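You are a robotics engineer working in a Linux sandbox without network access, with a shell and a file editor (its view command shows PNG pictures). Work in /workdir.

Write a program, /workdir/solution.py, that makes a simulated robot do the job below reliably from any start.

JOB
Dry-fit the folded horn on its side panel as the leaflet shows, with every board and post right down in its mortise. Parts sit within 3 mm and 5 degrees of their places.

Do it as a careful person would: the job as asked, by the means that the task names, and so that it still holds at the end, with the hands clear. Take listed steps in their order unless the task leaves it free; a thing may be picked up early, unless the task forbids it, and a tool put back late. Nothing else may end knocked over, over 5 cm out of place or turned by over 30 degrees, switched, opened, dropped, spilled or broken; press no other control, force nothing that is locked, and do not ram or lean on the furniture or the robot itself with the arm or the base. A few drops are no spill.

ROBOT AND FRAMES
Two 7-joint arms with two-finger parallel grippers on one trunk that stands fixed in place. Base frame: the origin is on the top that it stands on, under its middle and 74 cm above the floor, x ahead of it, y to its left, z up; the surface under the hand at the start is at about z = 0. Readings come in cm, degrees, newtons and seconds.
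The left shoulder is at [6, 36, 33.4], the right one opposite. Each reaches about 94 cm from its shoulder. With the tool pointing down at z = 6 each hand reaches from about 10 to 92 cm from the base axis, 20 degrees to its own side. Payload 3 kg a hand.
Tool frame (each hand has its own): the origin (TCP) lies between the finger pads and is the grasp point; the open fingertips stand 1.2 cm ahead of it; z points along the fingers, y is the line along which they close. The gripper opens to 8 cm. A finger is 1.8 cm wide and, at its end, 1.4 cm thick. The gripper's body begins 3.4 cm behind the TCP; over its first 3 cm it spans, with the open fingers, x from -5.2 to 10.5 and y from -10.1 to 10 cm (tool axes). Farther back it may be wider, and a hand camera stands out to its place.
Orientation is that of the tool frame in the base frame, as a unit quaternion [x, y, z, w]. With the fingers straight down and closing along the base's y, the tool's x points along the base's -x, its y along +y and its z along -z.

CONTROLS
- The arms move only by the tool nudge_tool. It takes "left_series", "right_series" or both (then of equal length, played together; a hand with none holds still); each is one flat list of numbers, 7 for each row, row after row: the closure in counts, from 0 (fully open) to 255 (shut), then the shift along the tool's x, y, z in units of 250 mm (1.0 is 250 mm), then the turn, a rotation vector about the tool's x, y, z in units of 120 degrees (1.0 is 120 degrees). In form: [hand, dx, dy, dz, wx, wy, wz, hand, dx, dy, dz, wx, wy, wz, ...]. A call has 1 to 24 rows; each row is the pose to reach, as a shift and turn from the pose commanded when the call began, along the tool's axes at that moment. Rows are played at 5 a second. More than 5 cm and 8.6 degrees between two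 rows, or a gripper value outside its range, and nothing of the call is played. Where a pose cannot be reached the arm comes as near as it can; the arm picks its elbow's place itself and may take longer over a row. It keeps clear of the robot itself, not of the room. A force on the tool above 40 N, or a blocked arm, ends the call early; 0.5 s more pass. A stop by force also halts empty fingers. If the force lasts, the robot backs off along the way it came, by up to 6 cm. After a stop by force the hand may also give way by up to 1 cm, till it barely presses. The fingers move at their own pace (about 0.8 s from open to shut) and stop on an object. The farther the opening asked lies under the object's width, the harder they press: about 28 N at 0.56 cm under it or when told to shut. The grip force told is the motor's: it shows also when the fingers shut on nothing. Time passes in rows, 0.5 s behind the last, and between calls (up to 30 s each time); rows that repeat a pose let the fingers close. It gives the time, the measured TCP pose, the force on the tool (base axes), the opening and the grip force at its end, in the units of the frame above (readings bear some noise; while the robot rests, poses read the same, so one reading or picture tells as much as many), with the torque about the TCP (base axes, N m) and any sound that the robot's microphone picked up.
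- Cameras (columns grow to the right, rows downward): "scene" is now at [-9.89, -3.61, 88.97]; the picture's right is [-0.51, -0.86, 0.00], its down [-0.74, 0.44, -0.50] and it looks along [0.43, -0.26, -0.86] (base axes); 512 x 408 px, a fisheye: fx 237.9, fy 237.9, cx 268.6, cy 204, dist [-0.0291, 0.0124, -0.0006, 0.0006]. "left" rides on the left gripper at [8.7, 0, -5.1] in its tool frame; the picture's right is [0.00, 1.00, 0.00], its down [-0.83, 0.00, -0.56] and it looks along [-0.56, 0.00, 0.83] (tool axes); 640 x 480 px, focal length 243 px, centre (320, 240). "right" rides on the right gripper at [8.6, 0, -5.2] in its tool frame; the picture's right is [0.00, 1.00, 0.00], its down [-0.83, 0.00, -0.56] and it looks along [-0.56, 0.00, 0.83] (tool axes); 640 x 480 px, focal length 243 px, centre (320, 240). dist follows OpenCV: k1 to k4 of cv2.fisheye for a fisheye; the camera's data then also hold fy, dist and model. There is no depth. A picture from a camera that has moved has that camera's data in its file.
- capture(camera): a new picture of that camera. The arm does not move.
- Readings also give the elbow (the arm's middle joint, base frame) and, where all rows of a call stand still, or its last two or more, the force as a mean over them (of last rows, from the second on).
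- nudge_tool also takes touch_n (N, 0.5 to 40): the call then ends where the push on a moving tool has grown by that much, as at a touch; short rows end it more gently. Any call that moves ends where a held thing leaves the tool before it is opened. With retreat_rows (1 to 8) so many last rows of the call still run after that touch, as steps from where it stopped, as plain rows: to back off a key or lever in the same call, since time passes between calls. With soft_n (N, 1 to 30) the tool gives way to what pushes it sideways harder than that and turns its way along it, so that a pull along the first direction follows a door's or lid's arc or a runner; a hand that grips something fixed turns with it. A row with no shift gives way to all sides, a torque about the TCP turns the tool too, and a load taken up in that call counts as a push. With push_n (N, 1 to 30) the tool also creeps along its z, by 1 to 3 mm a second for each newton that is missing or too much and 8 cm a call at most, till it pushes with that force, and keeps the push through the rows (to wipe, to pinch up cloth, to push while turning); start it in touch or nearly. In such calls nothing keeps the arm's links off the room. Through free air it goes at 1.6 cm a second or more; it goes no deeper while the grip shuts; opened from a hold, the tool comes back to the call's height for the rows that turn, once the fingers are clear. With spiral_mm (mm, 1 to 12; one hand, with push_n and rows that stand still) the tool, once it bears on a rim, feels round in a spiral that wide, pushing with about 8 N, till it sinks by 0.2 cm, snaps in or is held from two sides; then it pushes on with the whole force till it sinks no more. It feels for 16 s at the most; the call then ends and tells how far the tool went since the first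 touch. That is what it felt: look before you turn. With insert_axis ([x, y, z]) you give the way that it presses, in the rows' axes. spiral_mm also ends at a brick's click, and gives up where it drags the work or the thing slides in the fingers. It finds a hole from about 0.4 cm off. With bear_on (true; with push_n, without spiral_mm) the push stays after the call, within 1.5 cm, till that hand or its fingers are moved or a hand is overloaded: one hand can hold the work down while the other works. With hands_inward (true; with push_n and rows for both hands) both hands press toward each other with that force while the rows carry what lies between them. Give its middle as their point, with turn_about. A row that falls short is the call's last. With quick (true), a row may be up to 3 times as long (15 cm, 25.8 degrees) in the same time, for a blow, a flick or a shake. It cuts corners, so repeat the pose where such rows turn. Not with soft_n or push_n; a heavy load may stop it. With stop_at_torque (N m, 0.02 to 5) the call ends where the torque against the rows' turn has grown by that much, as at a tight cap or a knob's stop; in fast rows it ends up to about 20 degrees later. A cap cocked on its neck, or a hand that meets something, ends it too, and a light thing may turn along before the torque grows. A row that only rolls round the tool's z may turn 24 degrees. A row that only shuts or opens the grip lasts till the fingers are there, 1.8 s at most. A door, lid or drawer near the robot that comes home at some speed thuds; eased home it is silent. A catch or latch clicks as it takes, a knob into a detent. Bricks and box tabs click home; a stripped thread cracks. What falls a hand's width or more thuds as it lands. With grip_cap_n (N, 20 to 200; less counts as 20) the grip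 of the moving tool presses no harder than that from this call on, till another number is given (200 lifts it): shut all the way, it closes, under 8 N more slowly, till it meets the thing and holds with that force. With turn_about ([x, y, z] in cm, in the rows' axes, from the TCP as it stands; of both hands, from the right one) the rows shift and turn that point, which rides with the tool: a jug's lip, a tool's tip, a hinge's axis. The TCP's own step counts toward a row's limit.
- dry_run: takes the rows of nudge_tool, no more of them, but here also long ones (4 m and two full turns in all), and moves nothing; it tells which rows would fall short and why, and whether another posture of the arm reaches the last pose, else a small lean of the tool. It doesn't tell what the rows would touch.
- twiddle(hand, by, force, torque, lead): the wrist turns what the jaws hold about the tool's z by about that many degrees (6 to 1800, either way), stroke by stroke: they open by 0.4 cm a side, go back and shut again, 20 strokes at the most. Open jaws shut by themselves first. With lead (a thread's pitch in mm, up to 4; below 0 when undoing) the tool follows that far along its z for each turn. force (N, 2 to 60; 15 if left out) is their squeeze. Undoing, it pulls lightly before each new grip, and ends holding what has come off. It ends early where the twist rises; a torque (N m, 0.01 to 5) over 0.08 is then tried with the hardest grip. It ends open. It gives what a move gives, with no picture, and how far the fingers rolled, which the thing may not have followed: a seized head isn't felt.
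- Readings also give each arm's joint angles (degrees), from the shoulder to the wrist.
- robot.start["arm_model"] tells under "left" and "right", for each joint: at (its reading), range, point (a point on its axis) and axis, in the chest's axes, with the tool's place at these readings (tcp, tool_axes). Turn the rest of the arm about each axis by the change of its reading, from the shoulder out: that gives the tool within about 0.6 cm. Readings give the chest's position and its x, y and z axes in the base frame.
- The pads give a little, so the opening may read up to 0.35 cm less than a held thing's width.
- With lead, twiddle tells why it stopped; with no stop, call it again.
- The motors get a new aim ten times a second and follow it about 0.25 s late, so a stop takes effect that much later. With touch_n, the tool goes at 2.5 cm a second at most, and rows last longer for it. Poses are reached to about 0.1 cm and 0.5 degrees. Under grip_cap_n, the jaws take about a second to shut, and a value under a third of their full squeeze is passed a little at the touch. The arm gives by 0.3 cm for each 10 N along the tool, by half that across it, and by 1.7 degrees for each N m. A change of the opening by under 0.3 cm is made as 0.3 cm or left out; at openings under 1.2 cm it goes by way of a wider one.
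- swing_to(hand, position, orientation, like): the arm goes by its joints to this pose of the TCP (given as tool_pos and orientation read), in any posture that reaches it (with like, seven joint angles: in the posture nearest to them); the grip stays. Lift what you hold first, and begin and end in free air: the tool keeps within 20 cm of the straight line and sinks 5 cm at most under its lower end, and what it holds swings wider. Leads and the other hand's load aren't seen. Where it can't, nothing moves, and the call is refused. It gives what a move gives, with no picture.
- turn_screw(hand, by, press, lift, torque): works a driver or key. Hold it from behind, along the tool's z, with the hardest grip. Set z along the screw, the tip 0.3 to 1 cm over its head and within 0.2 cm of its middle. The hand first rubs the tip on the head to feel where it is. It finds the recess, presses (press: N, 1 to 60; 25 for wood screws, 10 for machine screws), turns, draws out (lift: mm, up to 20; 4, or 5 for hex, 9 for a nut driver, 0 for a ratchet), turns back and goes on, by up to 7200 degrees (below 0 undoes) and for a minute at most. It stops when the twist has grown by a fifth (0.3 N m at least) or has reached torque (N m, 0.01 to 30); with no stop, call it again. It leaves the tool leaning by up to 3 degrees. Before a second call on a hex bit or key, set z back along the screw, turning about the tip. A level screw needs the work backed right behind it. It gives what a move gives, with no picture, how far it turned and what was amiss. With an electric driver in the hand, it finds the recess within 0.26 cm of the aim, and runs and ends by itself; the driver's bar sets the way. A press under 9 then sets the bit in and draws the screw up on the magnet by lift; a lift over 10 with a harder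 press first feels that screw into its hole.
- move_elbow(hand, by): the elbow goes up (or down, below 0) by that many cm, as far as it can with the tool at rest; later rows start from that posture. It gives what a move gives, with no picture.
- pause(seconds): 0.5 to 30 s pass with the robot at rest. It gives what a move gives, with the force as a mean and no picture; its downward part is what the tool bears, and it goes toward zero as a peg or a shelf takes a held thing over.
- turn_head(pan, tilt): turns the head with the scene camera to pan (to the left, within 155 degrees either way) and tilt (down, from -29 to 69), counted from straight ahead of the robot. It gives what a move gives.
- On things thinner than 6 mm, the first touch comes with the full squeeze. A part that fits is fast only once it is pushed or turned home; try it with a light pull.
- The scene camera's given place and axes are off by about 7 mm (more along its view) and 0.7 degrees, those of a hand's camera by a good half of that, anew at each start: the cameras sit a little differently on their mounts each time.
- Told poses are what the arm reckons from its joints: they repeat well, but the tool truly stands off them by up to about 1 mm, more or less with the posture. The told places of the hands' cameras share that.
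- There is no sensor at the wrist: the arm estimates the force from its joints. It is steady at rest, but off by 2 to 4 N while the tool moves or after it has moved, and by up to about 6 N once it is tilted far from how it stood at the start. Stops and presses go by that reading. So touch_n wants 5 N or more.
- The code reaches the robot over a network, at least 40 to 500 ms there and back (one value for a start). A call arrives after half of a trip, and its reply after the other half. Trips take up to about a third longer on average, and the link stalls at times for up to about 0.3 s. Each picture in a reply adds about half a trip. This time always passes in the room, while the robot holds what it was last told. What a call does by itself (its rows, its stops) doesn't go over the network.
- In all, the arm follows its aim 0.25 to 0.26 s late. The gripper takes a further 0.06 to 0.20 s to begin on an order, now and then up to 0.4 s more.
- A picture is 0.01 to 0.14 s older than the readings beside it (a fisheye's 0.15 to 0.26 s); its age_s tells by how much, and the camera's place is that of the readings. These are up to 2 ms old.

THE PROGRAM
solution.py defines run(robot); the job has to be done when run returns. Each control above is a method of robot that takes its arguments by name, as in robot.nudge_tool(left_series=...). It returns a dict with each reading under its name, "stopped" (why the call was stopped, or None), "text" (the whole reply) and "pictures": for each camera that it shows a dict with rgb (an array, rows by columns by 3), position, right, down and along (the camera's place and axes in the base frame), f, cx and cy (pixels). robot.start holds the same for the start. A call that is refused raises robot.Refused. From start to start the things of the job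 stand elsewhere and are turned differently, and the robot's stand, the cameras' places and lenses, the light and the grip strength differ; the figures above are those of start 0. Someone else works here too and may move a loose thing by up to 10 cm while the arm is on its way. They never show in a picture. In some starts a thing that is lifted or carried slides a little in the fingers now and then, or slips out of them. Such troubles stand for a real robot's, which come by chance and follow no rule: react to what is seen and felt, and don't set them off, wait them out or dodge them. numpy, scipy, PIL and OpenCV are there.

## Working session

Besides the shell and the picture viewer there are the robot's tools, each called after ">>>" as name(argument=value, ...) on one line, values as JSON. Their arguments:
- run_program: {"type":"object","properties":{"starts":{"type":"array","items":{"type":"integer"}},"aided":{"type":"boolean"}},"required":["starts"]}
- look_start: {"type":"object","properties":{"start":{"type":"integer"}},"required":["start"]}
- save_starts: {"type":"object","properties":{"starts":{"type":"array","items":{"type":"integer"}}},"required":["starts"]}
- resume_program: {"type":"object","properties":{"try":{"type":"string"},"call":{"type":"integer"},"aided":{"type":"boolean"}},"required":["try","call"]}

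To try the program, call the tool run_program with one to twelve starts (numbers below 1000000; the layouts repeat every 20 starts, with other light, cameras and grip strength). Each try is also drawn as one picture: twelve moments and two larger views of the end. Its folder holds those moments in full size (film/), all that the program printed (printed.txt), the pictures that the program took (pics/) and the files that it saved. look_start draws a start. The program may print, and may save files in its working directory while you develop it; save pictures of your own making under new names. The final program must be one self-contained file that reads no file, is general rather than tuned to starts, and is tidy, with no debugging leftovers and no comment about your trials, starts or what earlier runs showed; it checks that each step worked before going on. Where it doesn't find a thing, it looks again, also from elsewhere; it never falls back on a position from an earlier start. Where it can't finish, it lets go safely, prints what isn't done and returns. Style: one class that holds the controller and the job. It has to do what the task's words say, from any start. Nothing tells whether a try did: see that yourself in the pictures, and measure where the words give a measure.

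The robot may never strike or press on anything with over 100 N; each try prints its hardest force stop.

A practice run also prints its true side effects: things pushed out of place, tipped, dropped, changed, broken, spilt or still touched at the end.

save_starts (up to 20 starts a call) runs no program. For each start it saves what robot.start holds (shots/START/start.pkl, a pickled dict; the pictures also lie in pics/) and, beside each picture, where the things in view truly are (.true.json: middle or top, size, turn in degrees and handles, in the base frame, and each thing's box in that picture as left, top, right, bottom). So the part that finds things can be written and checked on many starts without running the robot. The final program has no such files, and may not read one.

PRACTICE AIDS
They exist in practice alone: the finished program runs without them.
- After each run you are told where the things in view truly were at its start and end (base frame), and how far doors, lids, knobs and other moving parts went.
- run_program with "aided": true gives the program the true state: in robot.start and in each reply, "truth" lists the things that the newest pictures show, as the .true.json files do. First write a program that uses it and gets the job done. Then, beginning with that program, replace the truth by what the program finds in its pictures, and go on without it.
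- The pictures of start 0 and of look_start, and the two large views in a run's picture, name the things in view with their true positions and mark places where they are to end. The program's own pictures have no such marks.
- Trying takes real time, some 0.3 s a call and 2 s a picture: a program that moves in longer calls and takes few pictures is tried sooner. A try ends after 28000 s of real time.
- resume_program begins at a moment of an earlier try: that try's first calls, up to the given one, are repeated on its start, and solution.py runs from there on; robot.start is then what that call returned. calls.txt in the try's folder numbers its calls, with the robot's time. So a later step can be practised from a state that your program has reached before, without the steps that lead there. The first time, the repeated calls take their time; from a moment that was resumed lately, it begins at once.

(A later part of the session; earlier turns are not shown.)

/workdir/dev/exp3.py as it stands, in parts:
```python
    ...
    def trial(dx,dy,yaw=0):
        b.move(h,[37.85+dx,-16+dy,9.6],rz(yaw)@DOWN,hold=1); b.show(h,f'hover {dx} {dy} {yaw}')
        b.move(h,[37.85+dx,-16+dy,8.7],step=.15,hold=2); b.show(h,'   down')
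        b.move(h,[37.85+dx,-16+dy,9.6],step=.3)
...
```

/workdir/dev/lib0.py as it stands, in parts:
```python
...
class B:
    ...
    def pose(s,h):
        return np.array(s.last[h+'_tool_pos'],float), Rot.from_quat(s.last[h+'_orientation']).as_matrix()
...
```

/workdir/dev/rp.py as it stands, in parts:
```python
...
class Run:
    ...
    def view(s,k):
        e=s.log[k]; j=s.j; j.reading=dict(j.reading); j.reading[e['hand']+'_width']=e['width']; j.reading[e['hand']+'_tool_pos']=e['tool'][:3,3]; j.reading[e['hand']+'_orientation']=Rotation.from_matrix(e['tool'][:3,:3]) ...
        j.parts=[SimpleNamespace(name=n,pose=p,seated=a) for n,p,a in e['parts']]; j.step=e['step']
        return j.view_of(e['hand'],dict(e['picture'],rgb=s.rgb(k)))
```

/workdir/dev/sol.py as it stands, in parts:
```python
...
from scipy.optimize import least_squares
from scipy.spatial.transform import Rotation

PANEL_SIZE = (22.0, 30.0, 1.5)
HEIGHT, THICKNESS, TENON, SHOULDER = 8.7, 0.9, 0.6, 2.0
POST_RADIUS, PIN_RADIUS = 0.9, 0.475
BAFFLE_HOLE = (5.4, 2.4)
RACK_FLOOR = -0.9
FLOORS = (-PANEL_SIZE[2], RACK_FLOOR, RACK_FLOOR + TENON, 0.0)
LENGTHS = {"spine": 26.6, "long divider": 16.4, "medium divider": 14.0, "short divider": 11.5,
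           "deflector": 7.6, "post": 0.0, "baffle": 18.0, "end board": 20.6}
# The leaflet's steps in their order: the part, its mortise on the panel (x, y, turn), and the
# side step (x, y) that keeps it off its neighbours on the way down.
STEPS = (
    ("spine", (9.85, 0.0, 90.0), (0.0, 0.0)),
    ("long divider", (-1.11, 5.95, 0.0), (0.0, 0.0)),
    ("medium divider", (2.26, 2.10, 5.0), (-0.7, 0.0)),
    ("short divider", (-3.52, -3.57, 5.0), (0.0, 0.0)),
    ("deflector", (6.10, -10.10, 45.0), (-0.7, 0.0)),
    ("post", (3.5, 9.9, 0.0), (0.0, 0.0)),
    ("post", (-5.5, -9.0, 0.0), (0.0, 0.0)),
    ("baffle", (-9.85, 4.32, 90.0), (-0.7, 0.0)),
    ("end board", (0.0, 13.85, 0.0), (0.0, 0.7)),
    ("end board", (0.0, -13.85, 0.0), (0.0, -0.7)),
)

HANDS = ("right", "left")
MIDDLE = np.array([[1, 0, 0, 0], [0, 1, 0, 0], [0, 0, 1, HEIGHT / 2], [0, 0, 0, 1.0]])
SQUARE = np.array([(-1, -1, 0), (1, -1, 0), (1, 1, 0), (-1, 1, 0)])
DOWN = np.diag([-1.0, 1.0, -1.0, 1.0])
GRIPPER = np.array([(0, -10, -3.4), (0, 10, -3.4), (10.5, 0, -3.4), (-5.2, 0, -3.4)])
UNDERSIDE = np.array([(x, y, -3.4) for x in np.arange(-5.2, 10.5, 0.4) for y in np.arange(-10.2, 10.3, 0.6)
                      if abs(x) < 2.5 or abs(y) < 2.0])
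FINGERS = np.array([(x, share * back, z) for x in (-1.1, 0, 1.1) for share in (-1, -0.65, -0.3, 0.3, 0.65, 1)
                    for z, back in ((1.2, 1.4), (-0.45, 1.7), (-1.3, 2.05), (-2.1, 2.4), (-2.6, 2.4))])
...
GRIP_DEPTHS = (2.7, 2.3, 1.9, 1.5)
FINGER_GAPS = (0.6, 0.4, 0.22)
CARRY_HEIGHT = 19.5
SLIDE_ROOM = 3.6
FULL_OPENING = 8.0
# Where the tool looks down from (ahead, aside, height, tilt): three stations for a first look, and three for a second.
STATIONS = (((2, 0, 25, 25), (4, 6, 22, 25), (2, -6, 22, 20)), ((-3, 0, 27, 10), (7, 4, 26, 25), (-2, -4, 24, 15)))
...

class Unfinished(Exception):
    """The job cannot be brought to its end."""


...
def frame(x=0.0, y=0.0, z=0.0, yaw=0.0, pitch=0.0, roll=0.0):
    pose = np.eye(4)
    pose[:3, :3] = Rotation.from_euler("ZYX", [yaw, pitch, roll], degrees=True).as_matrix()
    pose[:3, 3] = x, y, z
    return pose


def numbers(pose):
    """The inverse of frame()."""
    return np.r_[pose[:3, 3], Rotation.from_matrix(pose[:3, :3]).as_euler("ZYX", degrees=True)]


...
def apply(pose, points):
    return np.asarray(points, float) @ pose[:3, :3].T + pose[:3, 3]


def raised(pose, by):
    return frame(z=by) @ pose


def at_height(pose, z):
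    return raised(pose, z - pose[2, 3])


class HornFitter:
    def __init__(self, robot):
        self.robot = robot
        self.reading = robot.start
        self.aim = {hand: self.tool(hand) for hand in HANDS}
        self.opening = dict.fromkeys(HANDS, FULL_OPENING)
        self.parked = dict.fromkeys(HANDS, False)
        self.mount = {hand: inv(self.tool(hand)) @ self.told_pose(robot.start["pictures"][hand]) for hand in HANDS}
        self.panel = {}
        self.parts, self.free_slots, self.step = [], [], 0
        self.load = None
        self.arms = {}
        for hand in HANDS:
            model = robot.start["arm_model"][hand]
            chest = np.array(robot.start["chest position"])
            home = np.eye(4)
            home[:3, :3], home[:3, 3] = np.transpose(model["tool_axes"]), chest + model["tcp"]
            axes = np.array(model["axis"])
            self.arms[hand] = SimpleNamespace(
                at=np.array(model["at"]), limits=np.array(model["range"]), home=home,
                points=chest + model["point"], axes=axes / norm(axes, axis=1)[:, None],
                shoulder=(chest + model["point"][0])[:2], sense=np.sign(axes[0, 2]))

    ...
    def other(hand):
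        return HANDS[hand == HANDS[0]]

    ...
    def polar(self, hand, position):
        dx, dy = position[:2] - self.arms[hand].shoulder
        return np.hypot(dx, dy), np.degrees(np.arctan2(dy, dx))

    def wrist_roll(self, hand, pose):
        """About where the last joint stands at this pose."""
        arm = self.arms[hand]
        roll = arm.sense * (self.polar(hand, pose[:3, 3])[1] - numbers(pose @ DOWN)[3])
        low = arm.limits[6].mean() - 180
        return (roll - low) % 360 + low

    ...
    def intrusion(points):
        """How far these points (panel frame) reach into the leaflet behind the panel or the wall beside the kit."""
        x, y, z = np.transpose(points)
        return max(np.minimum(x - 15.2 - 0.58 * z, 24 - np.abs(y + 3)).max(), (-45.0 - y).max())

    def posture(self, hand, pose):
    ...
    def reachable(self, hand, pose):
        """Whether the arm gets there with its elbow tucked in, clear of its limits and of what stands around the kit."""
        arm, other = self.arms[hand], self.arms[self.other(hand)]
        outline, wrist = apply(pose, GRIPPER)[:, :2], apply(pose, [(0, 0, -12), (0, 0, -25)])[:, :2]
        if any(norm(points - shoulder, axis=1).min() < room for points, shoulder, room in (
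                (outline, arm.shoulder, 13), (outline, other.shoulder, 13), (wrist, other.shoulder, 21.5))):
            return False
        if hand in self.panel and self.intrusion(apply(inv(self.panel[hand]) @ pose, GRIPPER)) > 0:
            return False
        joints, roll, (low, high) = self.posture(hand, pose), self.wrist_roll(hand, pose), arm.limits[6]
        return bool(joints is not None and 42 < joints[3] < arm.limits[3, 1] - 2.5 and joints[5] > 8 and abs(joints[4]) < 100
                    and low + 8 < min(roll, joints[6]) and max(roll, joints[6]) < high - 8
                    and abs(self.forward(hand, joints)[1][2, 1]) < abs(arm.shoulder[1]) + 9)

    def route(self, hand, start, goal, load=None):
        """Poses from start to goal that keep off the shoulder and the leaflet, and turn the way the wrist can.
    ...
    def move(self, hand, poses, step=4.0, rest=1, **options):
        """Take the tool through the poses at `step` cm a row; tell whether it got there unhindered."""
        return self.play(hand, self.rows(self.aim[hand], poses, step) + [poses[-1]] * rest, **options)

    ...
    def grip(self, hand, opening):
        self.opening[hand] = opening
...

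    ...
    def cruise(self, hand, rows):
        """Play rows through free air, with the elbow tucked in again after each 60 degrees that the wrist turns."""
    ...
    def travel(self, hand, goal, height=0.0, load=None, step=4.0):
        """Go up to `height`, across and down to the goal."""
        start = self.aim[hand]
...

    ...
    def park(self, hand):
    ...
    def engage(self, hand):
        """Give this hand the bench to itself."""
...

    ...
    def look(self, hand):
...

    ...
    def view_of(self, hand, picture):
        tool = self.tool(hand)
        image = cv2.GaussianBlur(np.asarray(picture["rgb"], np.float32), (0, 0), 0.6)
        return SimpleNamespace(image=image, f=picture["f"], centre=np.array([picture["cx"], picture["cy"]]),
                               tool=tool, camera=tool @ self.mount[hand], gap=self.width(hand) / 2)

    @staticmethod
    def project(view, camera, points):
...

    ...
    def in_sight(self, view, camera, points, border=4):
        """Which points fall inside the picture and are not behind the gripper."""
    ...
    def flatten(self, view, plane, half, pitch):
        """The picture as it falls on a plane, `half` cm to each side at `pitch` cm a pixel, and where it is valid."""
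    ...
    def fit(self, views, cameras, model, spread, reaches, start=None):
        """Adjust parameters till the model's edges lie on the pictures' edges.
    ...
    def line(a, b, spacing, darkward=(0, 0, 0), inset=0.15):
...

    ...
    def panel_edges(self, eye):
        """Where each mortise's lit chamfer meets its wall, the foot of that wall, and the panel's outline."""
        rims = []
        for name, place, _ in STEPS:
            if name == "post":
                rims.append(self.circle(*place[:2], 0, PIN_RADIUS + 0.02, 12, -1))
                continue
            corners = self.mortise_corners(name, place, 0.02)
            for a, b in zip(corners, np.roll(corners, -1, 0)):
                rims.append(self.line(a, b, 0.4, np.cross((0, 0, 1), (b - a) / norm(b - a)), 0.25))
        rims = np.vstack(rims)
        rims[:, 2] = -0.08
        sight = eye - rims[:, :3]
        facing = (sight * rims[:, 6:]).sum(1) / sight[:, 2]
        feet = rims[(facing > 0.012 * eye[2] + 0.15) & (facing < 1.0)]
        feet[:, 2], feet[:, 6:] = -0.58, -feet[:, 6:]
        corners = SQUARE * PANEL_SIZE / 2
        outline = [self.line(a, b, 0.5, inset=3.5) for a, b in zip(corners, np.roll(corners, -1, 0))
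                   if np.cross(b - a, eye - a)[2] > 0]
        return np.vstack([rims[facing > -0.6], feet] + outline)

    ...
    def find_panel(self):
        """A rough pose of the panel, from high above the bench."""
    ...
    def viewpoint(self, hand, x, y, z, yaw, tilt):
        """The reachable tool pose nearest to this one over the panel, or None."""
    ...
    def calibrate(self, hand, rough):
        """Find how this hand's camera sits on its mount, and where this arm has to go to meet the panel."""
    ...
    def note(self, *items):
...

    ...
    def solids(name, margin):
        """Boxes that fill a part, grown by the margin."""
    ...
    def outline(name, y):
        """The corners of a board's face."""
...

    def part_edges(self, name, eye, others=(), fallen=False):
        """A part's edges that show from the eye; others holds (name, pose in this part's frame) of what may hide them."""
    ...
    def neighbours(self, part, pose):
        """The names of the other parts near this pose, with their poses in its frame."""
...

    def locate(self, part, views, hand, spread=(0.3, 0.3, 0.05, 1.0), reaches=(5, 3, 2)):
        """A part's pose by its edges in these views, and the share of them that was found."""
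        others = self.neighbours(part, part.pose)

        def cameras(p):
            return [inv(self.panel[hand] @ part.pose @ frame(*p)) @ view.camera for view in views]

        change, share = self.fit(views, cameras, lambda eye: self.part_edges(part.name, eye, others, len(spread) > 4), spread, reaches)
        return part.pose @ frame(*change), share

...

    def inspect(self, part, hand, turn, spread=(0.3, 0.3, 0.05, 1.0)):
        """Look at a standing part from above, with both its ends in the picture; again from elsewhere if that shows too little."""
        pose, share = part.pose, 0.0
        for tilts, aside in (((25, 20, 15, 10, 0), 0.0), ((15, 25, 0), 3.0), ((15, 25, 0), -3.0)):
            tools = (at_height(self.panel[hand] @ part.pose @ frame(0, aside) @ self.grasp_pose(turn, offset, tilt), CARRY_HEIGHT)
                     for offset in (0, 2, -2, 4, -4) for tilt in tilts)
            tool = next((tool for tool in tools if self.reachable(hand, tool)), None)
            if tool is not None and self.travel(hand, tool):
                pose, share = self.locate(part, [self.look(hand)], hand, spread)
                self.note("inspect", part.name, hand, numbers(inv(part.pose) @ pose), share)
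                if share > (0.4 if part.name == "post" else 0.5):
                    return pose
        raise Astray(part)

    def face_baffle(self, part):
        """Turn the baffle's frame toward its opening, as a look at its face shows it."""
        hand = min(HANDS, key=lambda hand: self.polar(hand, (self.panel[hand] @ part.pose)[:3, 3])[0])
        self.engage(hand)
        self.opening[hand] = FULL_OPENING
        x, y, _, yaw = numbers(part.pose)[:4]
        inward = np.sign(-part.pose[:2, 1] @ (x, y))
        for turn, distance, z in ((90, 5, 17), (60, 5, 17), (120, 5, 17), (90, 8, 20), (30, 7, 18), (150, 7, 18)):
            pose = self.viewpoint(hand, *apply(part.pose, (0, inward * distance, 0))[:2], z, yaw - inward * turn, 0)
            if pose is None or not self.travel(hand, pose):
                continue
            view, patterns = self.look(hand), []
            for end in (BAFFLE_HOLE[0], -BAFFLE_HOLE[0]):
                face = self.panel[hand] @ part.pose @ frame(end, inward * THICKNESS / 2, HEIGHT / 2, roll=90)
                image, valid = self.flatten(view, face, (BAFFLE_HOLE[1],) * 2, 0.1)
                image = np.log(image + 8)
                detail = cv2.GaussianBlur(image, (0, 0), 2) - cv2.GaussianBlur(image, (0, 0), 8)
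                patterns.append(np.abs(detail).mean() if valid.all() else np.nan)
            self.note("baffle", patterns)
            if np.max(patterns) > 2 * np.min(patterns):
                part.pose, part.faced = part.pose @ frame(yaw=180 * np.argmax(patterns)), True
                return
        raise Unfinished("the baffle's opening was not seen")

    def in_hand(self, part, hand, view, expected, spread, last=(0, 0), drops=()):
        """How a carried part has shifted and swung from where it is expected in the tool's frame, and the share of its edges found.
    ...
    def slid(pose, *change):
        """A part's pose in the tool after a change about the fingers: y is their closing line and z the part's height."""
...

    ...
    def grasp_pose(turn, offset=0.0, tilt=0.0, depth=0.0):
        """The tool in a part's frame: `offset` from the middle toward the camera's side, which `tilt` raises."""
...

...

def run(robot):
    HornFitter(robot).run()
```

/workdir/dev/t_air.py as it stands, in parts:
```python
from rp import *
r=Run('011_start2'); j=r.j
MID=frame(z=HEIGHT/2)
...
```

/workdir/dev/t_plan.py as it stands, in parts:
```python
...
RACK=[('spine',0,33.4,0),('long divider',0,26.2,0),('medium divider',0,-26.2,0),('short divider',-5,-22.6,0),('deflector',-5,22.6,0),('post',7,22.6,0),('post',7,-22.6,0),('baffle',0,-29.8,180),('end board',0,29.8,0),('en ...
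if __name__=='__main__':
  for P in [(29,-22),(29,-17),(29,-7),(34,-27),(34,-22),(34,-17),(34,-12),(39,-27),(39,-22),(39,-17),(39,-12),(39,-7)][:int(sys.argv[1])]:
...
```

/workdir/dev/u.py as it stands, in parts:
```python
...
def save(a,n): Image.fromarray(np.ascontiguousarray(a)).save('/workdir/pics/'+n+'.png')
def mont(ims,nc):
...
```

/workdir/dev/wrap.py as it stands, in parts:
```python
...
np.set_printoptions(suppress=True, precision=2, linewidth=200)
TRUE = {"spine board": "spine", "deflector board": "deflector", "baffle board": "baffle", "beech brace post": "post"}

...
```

View /workdir/pics/a.png

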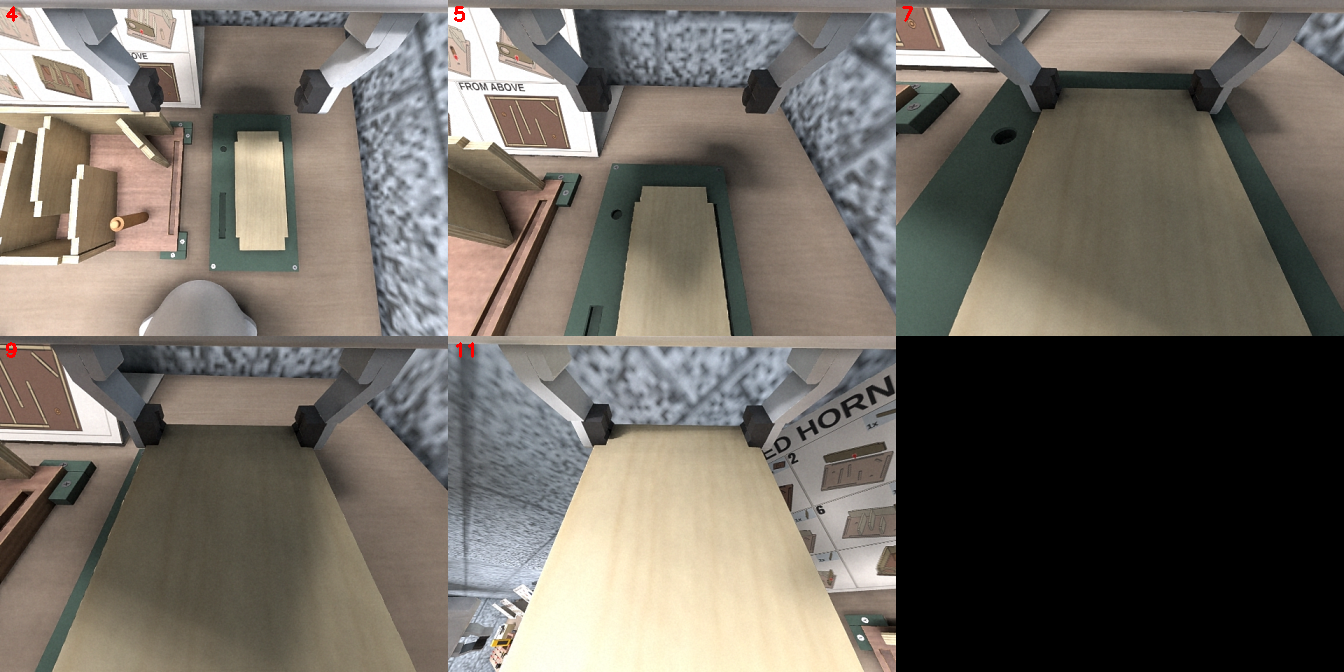

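```bash
cd /workdir/dev; cat > v1.py <<'E'
from rp import *
ims=[]
for run,k,y in (('012_start48',84,25),('011_start2',76,-25)):
    r=Run(run); v=r.view(k); h=r.log[k]['hand']
    im,valid=r.j.flatten(v,r.j.panel[h]@frame(0,y,-0.3),(22,25),0.07)
    im=im.clip(0,255).astype(np.uint8).copy()
    for gx in range(-20,21,5):
        c=int((gx+22)/0.07); cv2.line(im,(c,0),(c,im.shape[0]),(0,0,255),1); cv2.putText(im,str(gx),(c,12),0,0.45,(255,0,0),1)
    for gy in range(y-25,y+26,5):
        c=int((gy-y+25)/0.07); cv2.line(im,(0,c),(im.shape[1],c),(0,0,255),1); cv2.putText(im,str(gy),(0,c),0,0.45,(255,0,0),1)
    ims.append(im)
save(mont(ims,2),'a')
E
python3 v1.py
```

```text
(no output)
```

View /workdir/pics/a.png

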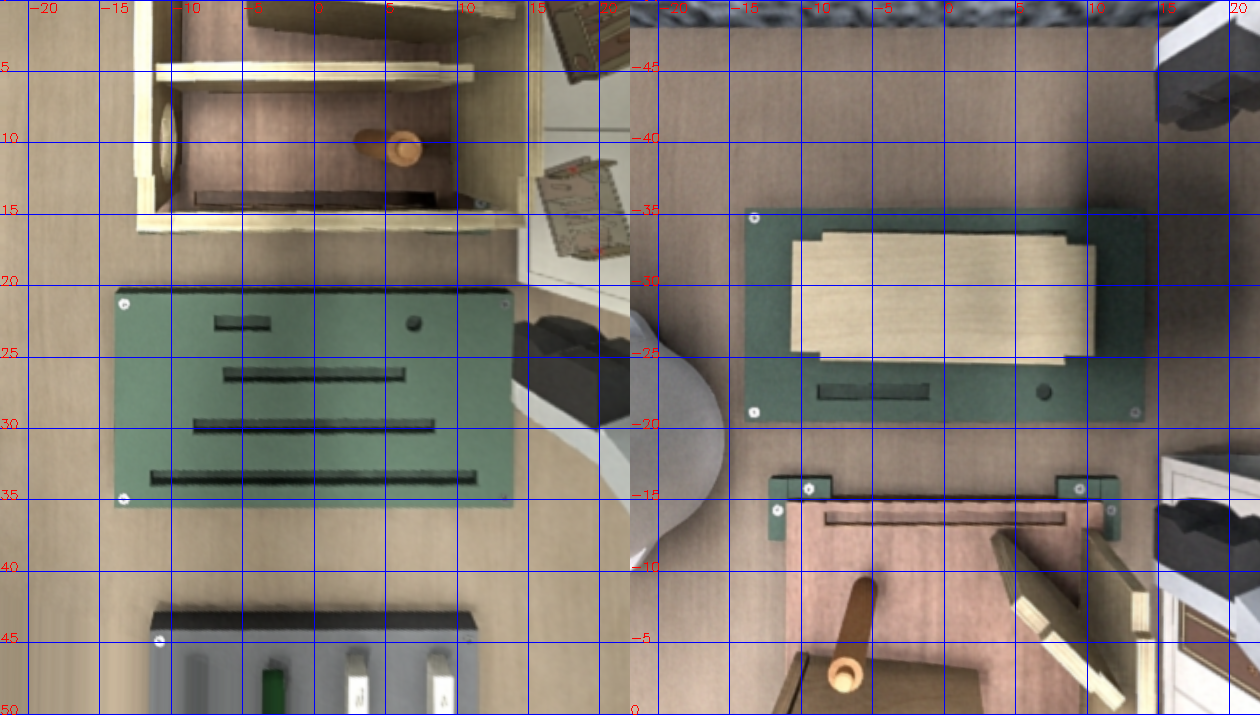

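```bash
cd /workdir/dev; cp sol.py sol_v4.py; cat > det.py <<'E'
from rp import *
import time
class D(HornFitter):
    @staticmethod
    def edge_maps(view):
        """How strongly an edge of each of eight directions runs by each pixel."""
        image = np.log(view.image + 20)
        slopes = cv2.Sobel(image, -1, 1, 0) + 1j * cv2.Sobel(image, -1, 0, 1)
        slope = np.take_along_axis(slopes, np.abs(slopes).argmax(2)[..., None], 2)[..., 0] / 8
        strength = np.abs(slope) ** 2 / (np.abs(slope) ** 2 + 0.015 ** 2)
        maps = [strength * (np.cos(2 * (np.angle(slope * 1j) - k * np.pi / 8)) > 0.75) for k in range(8)]
        return np.array([cv2.GaussianBlur(np.float32(one), (0, 0), 1.3) for one in maps])

    def support(self, view, starts, ends, count):
        """The mean edge strength along each of these lines (panel frame)."""
        a, b = (self.project(view, view.eye, points) for points in (starts, ends))
        kinds = np.round(np.arctan2(*np.moveaxis(b - a, -1, 0)[::-1]) * 8 / np.pi).astype(int) % 8
        pixels = a[..., None, :] + (b - a)[..., None, :] * ((np.arange(count) + 0.5) / count)[:, None]
        columns, rows = np.moveaxis(np.clip(np.round(pixels), 0, np.array(view.image.shape[1::-1]) - 1).astype(int), -1, 0)
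        return view.maps[kinds[..., None], rows, columns].mean(-1)

    def rays(self, view, pixels, heights):
        """Where the sight lines through these pixels pass these heights over the panel."""
        ways = np.concatenate([(pixels - view.centre) / view.f, np.ones(pixels.shape[:-1] + (1,))], -1) @ view.eye[:3, :3].T
        return view.eye[:3, 3] + ways * ((heights - view.eye[2, 3]) / np.minimum(ways[..., 2], -1e-3))[..., None]

    def straight_edges(self, views):
        """The ends of long straight edges over the bench that all views agree on."""
        levels = np.arange(-1.0, 11.0, 0.25)
        heights = np.array([(z, z + rise) for z in levels for rise in np.arange(-4, 4.1, 0.25) if z + rise > -1.1])
        for view in views:
            gray = np.uint8(np.clip(view.image[..., :2].mean(2), 0, 255))
            for pixels in cv2.createLineSegmentDetector(quant=1.0).detect(gray)[0].reshape(-1, 2, 2):
                if norm(pixels[0] - pixels[1]) < 20:
                    continue
                ends = self.rays(view, pixels, heights)
                if np.abs(ends[0, :, :2] - view.spot).max() > 26 or not self.in_sight(view, view.eye, ends[0].mean(0)[None])[0]:
                    continue
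                scores = np.mean([self.support(other, ends[:, 0], ends[:, 1], 10) for other in views if other is not view], 0)
                scores -= 0.02 * np.abs(heights[:, 0] - heights[:, 1])
                if scores.max() > 0.25:
                    yield ends[scores.argmax()], view, scores.max()

    def board_guesses(self, views, names):
        """Poses at which the outline of one of these boards fits the pictures."""
        guesses = []
        rolls = Rotation.from_euler("x", np.arange(-120, 121, 5)[:, None], degrees=True).as_matrix()
        for (a, b), source, _ in self.straight_edges(views):
            along, length = (b - a) / norm(b - a), norm(b - a)
            base = frame(*(a + b) / 2, np.degrees(np.arctan2(along[1], along[0])), -np.degrees(np.arcsin(along[2])))
            for name in names:
                spare = (LENGTHS[name] - 2 * SHOULDER - length) / 2
                if not -SHOULDER - 0.5 < spare < 0.3 * LENGTHS[name]:
                    continue
                poses = np.tile(base, (3, len(rolls), 1, 1))
                poses[..., :3, :3] = base[:3, :3] @ rolls
                near = np.sign(poses[..., :3, 1] @ (source.eye[:3, 3] - base[:3, 3]))
                poses[..., :3, 3] += (np.array([-spare, 0, spare])[:, None, None] * along - HEIGHT * poses[..., :3, 2]
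                                      - near[..., None] * THICKNESS / 2 * poses[..., :3, 1])
                poses = poses[(poses[..., 2, :3] @ self.outline(name, 0).T).min(-1) + poses[..., 2, 3] > -PANEL_SIZE[2] - 0.5]
                if len(poses):
                    scores = self.face_support(views, name, poses)
                    guesses.append((scores.max(), name, poses[scores.argmax()]))
        return sorted(guesses, key=lambda guess: -guess[0])

    def face_support(self, views, name, poses):
        corners = self.outline(name, 0)
        lengths = norm(corners - np.roll(corners, -1, 0), axis=1)
        weights = np.sqrt(lengths) * (lengths > 1)
        total = 0
        for view in views:
            near = np.sign((poses[:, :3, 1] * (view.eye[:3, 3] - poses[:, :3, 3])).sum(1))
            face = corners @ poses[:, :3, :3].swapaxes(1, 2) + (poses[:, :3, 3] + near[:, None] * THICKNESS / 2 * poses[:, :3, 1])[:, None]
            total += self.support(view, face, np.roll(face, -1, 1), 8) @ weights
        return total / weights.sum() / len(views)

TRUE = {"spine board": "spine", "deflector board": "deflector", "baffle board": "baffle", "beech brace post": "post"}
def scene(run,ks):
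    r=Run(run,D); r.verbose=False; j=r.j; views=[]
    for k in ks:
        v=r.view(k); h=r.log[k]['hand']; v.eye=inv(j.panel[h])@v.camera; v.spot=(inv(j.panel[h])@v.tool)[:2,3]; v.maps=j.edge_maps(v); views.append(v)
    truth={}
    for k in ks:
        for t in r.log[k]['truth']:
            n=TRUE.get(t['name'],t['name'])
            if n in LENGTHS: truth[(n,tuple(np.round(np.array(t['centre'])/2)))]=(n,apply(inv(j.panel[h]),t['centre']),t['yaw'],t['tilt'])
    return r,j,h,views,list(truth.values())
if __name__=='__main__':
  for run,ks,names in (('011_start15',(26,27,28),('long divider','end board')),('011_start2',(75,76,77),('end board',)),('012_start40',(76,77,78),('end board',)),('012_start48',(69,70,71),('baffle',)),('012_start48',(82,83,84),('end board',))):
    r,j,h,views,truth=scene(run,ks)
    t=time.time(); E=list(j.straight_edges(views)); t1=time.time()-t
    G=j.board_guesses(views,names); print(run,len(E),round(t1,1),len(G),round(time.time()-t-t1,1),[(n,c.round(1),y,tl) for n,c,y,tl in truth if n in names])
    j.parts=[p for p in j.parts if p.name not in names]
    seen=[]
    for sc,n,p in G:
        c=(p@MIDDLE)[:3,3]
        if any(m==n and norm(c-q)<0.5 for m,q in seen): continue
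        seen.append((n,c))
        part=SimpleNamespace(name=n,pose=p); pose,sh=j.locate(part,views,h,(0.5,0.5,0.5,3,3,5),(4,3,2))
        print('  ',n,round(sc,2),numbers(p@MIDDLE).round(1),numbers(pose@MIDDLE).round(1),round(sh,2))
        if len(seen)>=3*len(names)+1: break
E
python3 det.py
```

```text
011_start15 209 0.4 284 0.7 [('long divider', array([-0.3, 30.9,  0.9]), -1.0, 90), ('end board', array([-0.3, 34.5, -0. ]), 0.0, 90), ('end board', array([  0.2, -33.3,   3.3]), 0.0, 0)]
   long divider 0.67 [  8.2   5.6   4.1 -90.1   0.   20. ] [  8.5   6.    3.1 -91.4  -0.3  21.1] 0.4
   long divider 0.67 [-0.1 30.8  0.8 -0.7  0.  90. ] [-0.2 30.8  1.  -0.7  0.3 89.6] 0.93
   end board 0.62 [  8.2   3.5   4.1 -90.1   0.   20. ] [  8.3   3.7   3.9 -91.8  -5.1  20.1] 0.36
   end board 0.6 [ -0.1  34.5   0.  179.9   0.   90. ] [  -0.1   34.5    0.1 -180.    -0.2   90.3] 0.63
   long divider 0.59 [-0.  30.7  1.5 -0.9  0.  90. ] [-0.2 30.8  1.  -0.7  0.3 89.6] 0.94
   end board 0.53 [ 2.1 30.6  1.5 -0.9  0.  90. ] [ 1.9 30.7  1.4 -1.2 -3.2 89.3] 0.55
   long divider 0.52 [  -0.6   22.7    3.4 -179.7    0.     0. ] [  -0.2   22.5    2.7 -178.3   -2.     2.8] 0.28
011_start2 220 0.4 67 0.5 [('end board', array([-0. , 29.8,  3.4]), 0.0, 0), ('end board', array([ -0.2, -29.1,   0.1]), 1.0, 90)]
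   end board 0.85 [  -0.2  -29.1    0.3 -179.     0.    90. ] [  -0.2  -29.1    0.1 -179.1    0.3   89.6] 0.96
   end board 0.55 [  -0.2  -29.7    0.3  180.    -0.9 -105. ] [  -0.2  -29.1    0.1 -179.1    0.3  -90.5] 0.96
   end board 0.54 [  -0.4  -29.6   -0.2 -179.7   -0.8 -105. ] [  -0.2  -29.1    0.1 -179.1    0.3  -90.4] 0.98
   end board 0.5 [ -0.9 -29.2   1.  179.2   0.  -90. ] [  -0.2  -29.1    0.1 -179.1    0.3  -90.4] 0.97
012_start40 284 0.4 137 0.6 [('end board', array([-0.6, 14.9,  3.5]), 0.0, 18), ('end board', array([ -0. , -33.4,   3.6]), 0.0, 0)]
   end board 0.64 [ -0.5  14.7   3.3 179.7  -2.6 -15. ] [ -0.6  14.9   3.4 180.   -1.7 -17.6] 0.85
   end board 0.6 [-10.7   2.8   3.5  90.    0.   10. ] [-10.9   2.3   3.3  89.5  -1.4  13.2] 0.51
   end board 0.59 [-10.5   2.8   4.5  90.    0.   10. ] [-10.4   2.7   4.3  90.8   4.    8.5] 0.68
   end board 0.58 [ 20.8   8.4   5.5 -88.5   0.   40. ] [ 21.3   8.7   5.6 -91.3  -2.7  46.3] 0.27
012_start48 258 0.4 160 0.6 [('baffle', array([-8.3, 17.2,  4.3]), -58.0, 2)]
   baffle 0.63 [ -8.3  17.3   4.2 -57.4   0.    0. ] [ -8.2  17.1   4.3 -57.6  -1.8  -1.2] 0.89
   baffle 0.6 [ 11.8   1.9   5.2 -90.8  -0.9  45. ] [ 12.6   2.1   4.8 -91.1  -1.   48.9] 0.51
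   baffle 0.6 [ 14.8   2.5   2.1  90.1   0.  -45. ] [ 15.1   3.3   2.2  90.5   0.7 -42.3] 0.32
   baffle 0.58 [ 12.5   0.7   4.4 -90.5   0.   45. ] [ 12.8   0.3   4.1 -90.6   4.6  45.1] 0.44
012_start48 287 0.5 121 0.6 [('end board', array([-0.1, 14.7,  3.4]), 0.0, 16), ('end board', array([ -0.2, -33.4,   3.5]), 0.0, 0)]
   end board 0.74 [  -0.1   14.7    3.6 -179.8   -0.9  -15. ] [ -0.1  14.7   3.5 180.   -1.6 -14.9] 0.89
   end board 0.65 [-12.    5.    3.2 -89.9   0.  -15. ] [-12.5   4.6   3.1 -94.1   2.2 -16.8] 0.09
   end board 0.61 [ -0.8  14.7   3.6 179.8  -0.8 -15. ] [  -0.1   14.7    3.5 -180.    -1.6  -14.9] 0.89
   end board 0.61 [-11.9   5.4   3.7 -89.9   0.  -15. ] [-11.6   5.2   3.3 -87.   -3.6 -15. ] 0.2
```

```bash
cd /workdir/dev; python3 - <<'E'
s=open('sol.py').read()
def rep(a,b,n=1):
    global s
    assert s.count(a)==n,(s.count(a),a)
    s=s.replace(a,b)
def cut(a,b,new):
    global s
    i=s.index(a); j=s.index(b,i) if b else len(s)
    s=s[:i]+new+s[j:]

cut('RACK_FLOOR = -0.9','HANDS = (','''RACK_FLOOR = -0.9
# The racks, the panel and the tray beside the kit: middle, half size and height over the panel's top.
PLATFORMS = (((0, 28), (14, 7.5), -0.3), ((0, -28), (14, 7.5), -0.3), ((0, 0), (11, 15), 0.0), ((0, 64), (14, 20), 1.5))
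LENGTHS = {"spine": 26.6, "long divider": 16.4, "medium divider": 14.0, "short divider": 11.5,
           "deflector": 7.6, "post": 0.0, "baffle": 18.0, "end board": 20.6}
# The leaflet's steps in their order: the part and its mortise on the panel (x, y, turn).
STEPS = (
    ("spine", (9.85, 0.0, 90.0)),
    ("long divider", (-1.11, 5.95, 0.0)),
    ("medium divider", (2.26, 2.10, 5.0)),
    ("short divider", (-3.52, -3.57, 5.0)),
    ("deflector", (6.10, -10.10, 45.0)),
    ("post", (3.5, 9.9, 0.0)),
    ("post", (-5.5, -9.0, 0.0)),
    ("baffle", (-9.85, 4.32, 90.0)),
    ("end board", (0.0, 13.85, 0.0)),
    ("end board", (0.0, -13.85, 0.0)),
)

''')
s=s.replace('for name, place, _ in STEPS','for name, place in STEPS')
rep('''FINGERS = np.array(''','''BODY = np.vstack([UNDERSIDE - (0, 0, back) for back in (0, 1.5, 3, 4.5, 6)])
FINGERS = np.array(''')
cut('# Where the tool looks down from','class Unfinished','''HAND_OVER = (46.0, 0.0, 40.0)
# Where the tool looks down from (ahead, aside, height, tilt): stations for a first look, and others for a second.
STATIONS = (((6, 0, 25, 25), (3, 7, 22, 25), (3, -7, 22, 25), (-3, 0, 24, 15)),
            ((9, 5, 19, 25), (9, -5, 19, 25), (0, -5, 20, 10), (0, 5, 20, 10)))
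# Offsets (along, across) at which a tenon is tried in its mortise, one after the other.
TRIALS = ((0, 0), (0.2, 0), (-0.2, 0), (0, 0.2), (0, -0.2), (0.4, 0), (-0.4, 0), (0, 0.4), (0, -0.4), (0.6, 0), (-0.6, 0))
MOST_MOVES = 45


''')
rep('''def raised(pose, by):
    return frame(z=by) @ pose
''','''def raised(pose, by, way=(0, 0, 1)):
    return frame(*np.multiply(way, by)) @ pose
''')
rep('''class HornFitter:''','''def aloft(pose):
    return at_height(pose, max(CARRY_HEIGHT, pose[2, 3]))


def turned(pose, *change):
    """A part's pose after a shift and turn of its middle."""
    return pose @ MIDDLE @ frame(*change) @ inv(MIDDLE)


def lean(pose):
    return np.degrees(np.arccos(min(1, abs(pose[2, 2]))))


class HornFitter:''')
rep('''        self.parts, self.free_slots, self.step = [], [], 0
''','''        self.parts, self.slots, self.tried = [], [], []
''')
rep('''        return max(np.minimum(x - 15.2 - 0.58 * z, 24 - np.abs(y + 3)).max(), (-45.0 - y).max())
''','''        return max(np.min([x - 15.2 - 0.58 * z, 25 - np.abs(y + 3), 27 - z], 0).max(), (-45.0 - y).max())
''')
rep('''joints[5] > 8 and''','''joints[5] > -3 and''')
rep('''        return SimpleNamespace(image=image, f=picture["f"], centre=np.array([picture["cx"], picture["cy"]]),
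                               tool=tool, camera=tool @ self.mount[hand], gap=self.width(hand) / 2)
''','''        camera = tool @ self.mount[hand]
        return SimpleNamespace(image=image, f=picture["f"], centre=np.array([picture["cx"], picture["cy"]]), tool=tool,
                               camera=camera, eye=inv(self.panel.get(hand, np.eye(4))) @ camera, gap=self.width(hand) / 2)
''')
cut('    def locate(self','    def inspect(self','''    def locate(self, part, views, spread, reaches=(5, 3, 2)):
        """A part's pose by its edges in these views, and the share of them that was found."""
        others, fallen = self.neighbours(part, part.pose), lean(part.pose) > 6

        def cameras(p):
            return [inv(turned(part.pose, *p)) @ view.eye for view in views]

        change, share = self.fit(views, cameras, lambda eye: self.part_edges(part.name, eye, others, fallen), spread, reaches)
        return turned(part.pose, *change), share

    @staticmethod
    def prepare(view):
        """Add maps to a view: how strongly an edge of each of eight directions runs by each pixel, and how orange it is."""
        image = np.log(view.image + 20)
        slopes = (cv2.Sobel(image, -1, 1, 0) + 1j * cv2.Sobel(image, -1, 0, 1)) / 8
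        slope = np.take_along_axis(slopes, np.abs(slopes).argmax(2)[..., None], 2)[..., 0]
        strength = np.abs(slope) ** 2 / (np.abs(slope) ** 2 + 0.015 ** 2)
        maps = [strength * (np.cos(2 * (np.angle(slope * 1j) - k * np.pi / 8)) > 0.75) for k in range(8)]
        view.edges = np.array([cv2.GaussianBlur(np.float32(one), (0, 0), 1.3) for one in maps])
        tints = -np.diff(image, axis=2)
        view.orange = (tints - np.median(tints, (0, 1))).min(2) > 0.08
        return view

    @staticmethod
    def pixel_index(view, pixels):
        columns, rows = np.moveaxis(np.clip(np.round(pixels), 0, np.array(view.image.shape[1::-1]) - 1).astype(int), -1, 0)
        return rows, columns

    def support(self, view, starts, ends):
        """The mean edge strength along each of these lines (panel frame)."""
        a, b = (self.project(view, view.eye, points) for points in (starts, ends))
        kinds = np.round(np.arctan2(*np.moveaxis(b - a, -1, 0)[::-1]) * 8 / np.pi).astype(int) % 8
        pixels = a[..., None, :] + (b - a)[..., None, :] * np.linspace(0.05, 0.95, 9)[:, None]
        return view.edges[(kinds[..., None], *self.pixel_index(view, pixels))].mean(-1)

    def orange(self, views, points):
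        """The share of the views in which each of these points (panel frame) looks orange."""
        return np.mean([view.orange[self.pixel_index(view, self.project(view, view.eye, points))] for view in views], 0)

    def straight_edges(self, views):
        """Straight edges over the bench that the views agree on and no known part explains: a frame along each, its length and its eye."""
        heights = np.array([(z, z + rise) for z in np.arange(-1.0, 11.0, 0.25) for rise in np.arange(-7, 7.1, 0.25) if -1.1 < z + rise < 14])
        for view in views:
            eye, gray = view.eye[:3, 3], np.uint8(np.clip(view.image[..., :2].mean(2), 0, 255))
            for pixels in cv2.createLineSegmentDetector(quant=1.0).detect(gray)[0].reshape(-1, 2, 2):
                rays = np.c_[(pixels - view.centre) / view.f, (1, 1)] @ view.eye[:3, :3].T
                if norm(pixels[0] - pixels[1]) < 20 or (rays[:, 2] > -0.65 * norm(rays, axis=1)).any():
                    continue
                ends = eye + rays * ((heights - eye[2]) / rays[:, 2])[..., None]
                scores = np.mean([self.support(other, ends[:, 0], ends[:, 1]) for other in views if other is not view], 0)
                scores -= 0.015 * np.abs(heights[:, 0] - heights[:, 1])
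                a, b = ends[scores.argmax()]
                known = any(self.touches(a[None], part, 0.4) and self.touches(b[None], part, 0.4) for part in self.parts)
                if scores.max() > 0.25 and not known and self.in_sight(view, view.eye, np.array([a, b])).any():
                    x, y, z = b - a
                    yield frame(*(a + b) / 2, *np.degrees([np.arctan2(y, x), -np.arctan2(z, np.hypot(x, y))])), norm(b - a), eye

    def board_guesses(self, views, name, edge, length, eye):
        """Poses of a board that has this edge on its tenon, and how well the outline of its face fits the pictures at each."""
        spare = (LENGTHS[name] - 2 * SHOULDER - length) / 2
        if not -SHOULDER - 0.5 < spare < 0.3 * LENGTHS[name]:
            return [], []
        rolled = edge @ ROLLS
        poses = np.vstack([rolled @ frame(shift, 0, -HEIGHT) for shift in (-spare, 0, spare)])
        corners = self.outline(name, 0)

        def toward(eye):
            return np.sign((poses[:, :3, 1] * (eye - poses[:, :3, 3])).sum(1))[:, None] * THICKNESS / 2 * poses[:, :3, 1]

        poses[:, :3, 3] -= toward(eye)
        poses = poses[(poses[:, 2, :3] @ corners.T).min(1) + poses[:, 2, 3] > -PANEL_SIZE[2] - 0.5]
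        sides = norm(corners - np.roll(corners, -1, 0), axis=1)
        weights, scores = np.sqrt(sides) * (sides > 1), 0
        for view in views:
            face = corners @ poses[:, :3, :3].swapaxes(1, 2) + (poses[:, :3, 3] + toward(view.eye[:3, 3]))[:, None]
            scores += self.support(view, face, np.roll(face, -1, 1)) @ weights / weights.sum() / len(views)
        return poses, scores

    def post_guesses(self, views, edge, length, eye):
        """Poses of a post that has this edge for a flank, and how orange it looks at each."""
        spare = (HEIGHT - 2 * TENON - length) / 2
        aside = np.cross(edge[:3, 0], eye - edge[:3, 3])
        poses = [raised(edge @ frame(shift, pitch=90) @ inv(MIDDLE), way * POST_RADIUS / norm(aside), aside)
                 for shift in (-spare, 0, spare) for way in (-1, 1) if spare > -1]
        return poses, [self.orange(views, apply(pose, self.bulk("post", 0.8))).mean() for pose in poses]

    def standing_posts(self, views):
        """Poses under orange spots that all views show at the height of a post's top."""
        xs, ys = (views[0].eye[axis, 3] + np.arange(-25, 25, 0.15) for axis in (0, 1))
        points = np.stack(np.broadcast_arrays(xs, ys[:, None], RACK_FLOOR + HEIGHT - 0.4), -1)
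        count, labels = cv2.connectedComponents(np.uint8(self.orange(views, points) == 1))
        spots = [points[labels == label] for label in range(1, count)]
        return [frame(*spot.mean(0)[:2], RACK_FLOOR) for spot in spots if 25 < len(spot) < 400]

    def guesses(self, views):
        """The likeliest poses of the missing parts in views of one area."""
        missing, edges = self.missing(), list(self.straight_edges(views))
        for name in missing:
            found = [(1.0, pose) for pose in self.standing_posts(views)] if name == "post" else []
            for edge in edges:
                poses, scores = self.post_guesses(views, *edge) if name == "post" else self.board_guesses(views, name, *edge)
                if len(poses) and max(scores) > 0.38:
                    found.append((max(scores), poses[np.argmax(scores)]))
            kept = []
            for _, pose in sorted(found, key=lambda guess: -guess[0]):
                guess = SimpleNamespace(name=name, pose=pose, seat=None, stray=True, faced=False)
                if (len(kept) < 3 + 2 * missing[name] and self.has_room(guess)
                        and all(norm(((pose - other.pose) @ MIDDLE)[:3, 3]) > 0.7 for other in kept)):
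                    kept.append(guess)
            yield from kept

    def has_room(self, part):
        points = apply(part.pose, self.bulk(part.name, 0.5))
        return self.intrusion(points) < 4 and points[:, 2].min() > -PANEL_SIZE[2] - 0.4 and not self.hits(points, -0.1, part)

    def missing(self):
        return Counter(name for name, _ in STEPS) - Counter(part.name for part in self.parts)

    def look_around(self, hand, x, y, stations):
        self.engage(hand)
        self.opening[hand] = FULL_OPENING
        poses = [self.viewpoint(hand, x + forward, y + aside, z, 0, tilt) for forward, aside, z, tilt in stations]
        return [self.prepare(self.look(hand)) for pose in poses if pose is not None and self.travel(hand, pose)]

    def take_stock(self, stations, x=0.0):
        """Find where every part is now: first where it was, then anywhere over the racks and the panel."""
        first, second = sorted(HANDS, key=self.parked.get)
        areas = [self.look_around(hand, x, np.sign(self.arms[hand].shoulder[1]) * y, stations)
                 for hand, y in ((first, 29), (first, 0), (second, 29))]
        self.find_parts([views for views in areas if len(views) > 1])

    def find_parts(self, areas):
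        def nearest(part):
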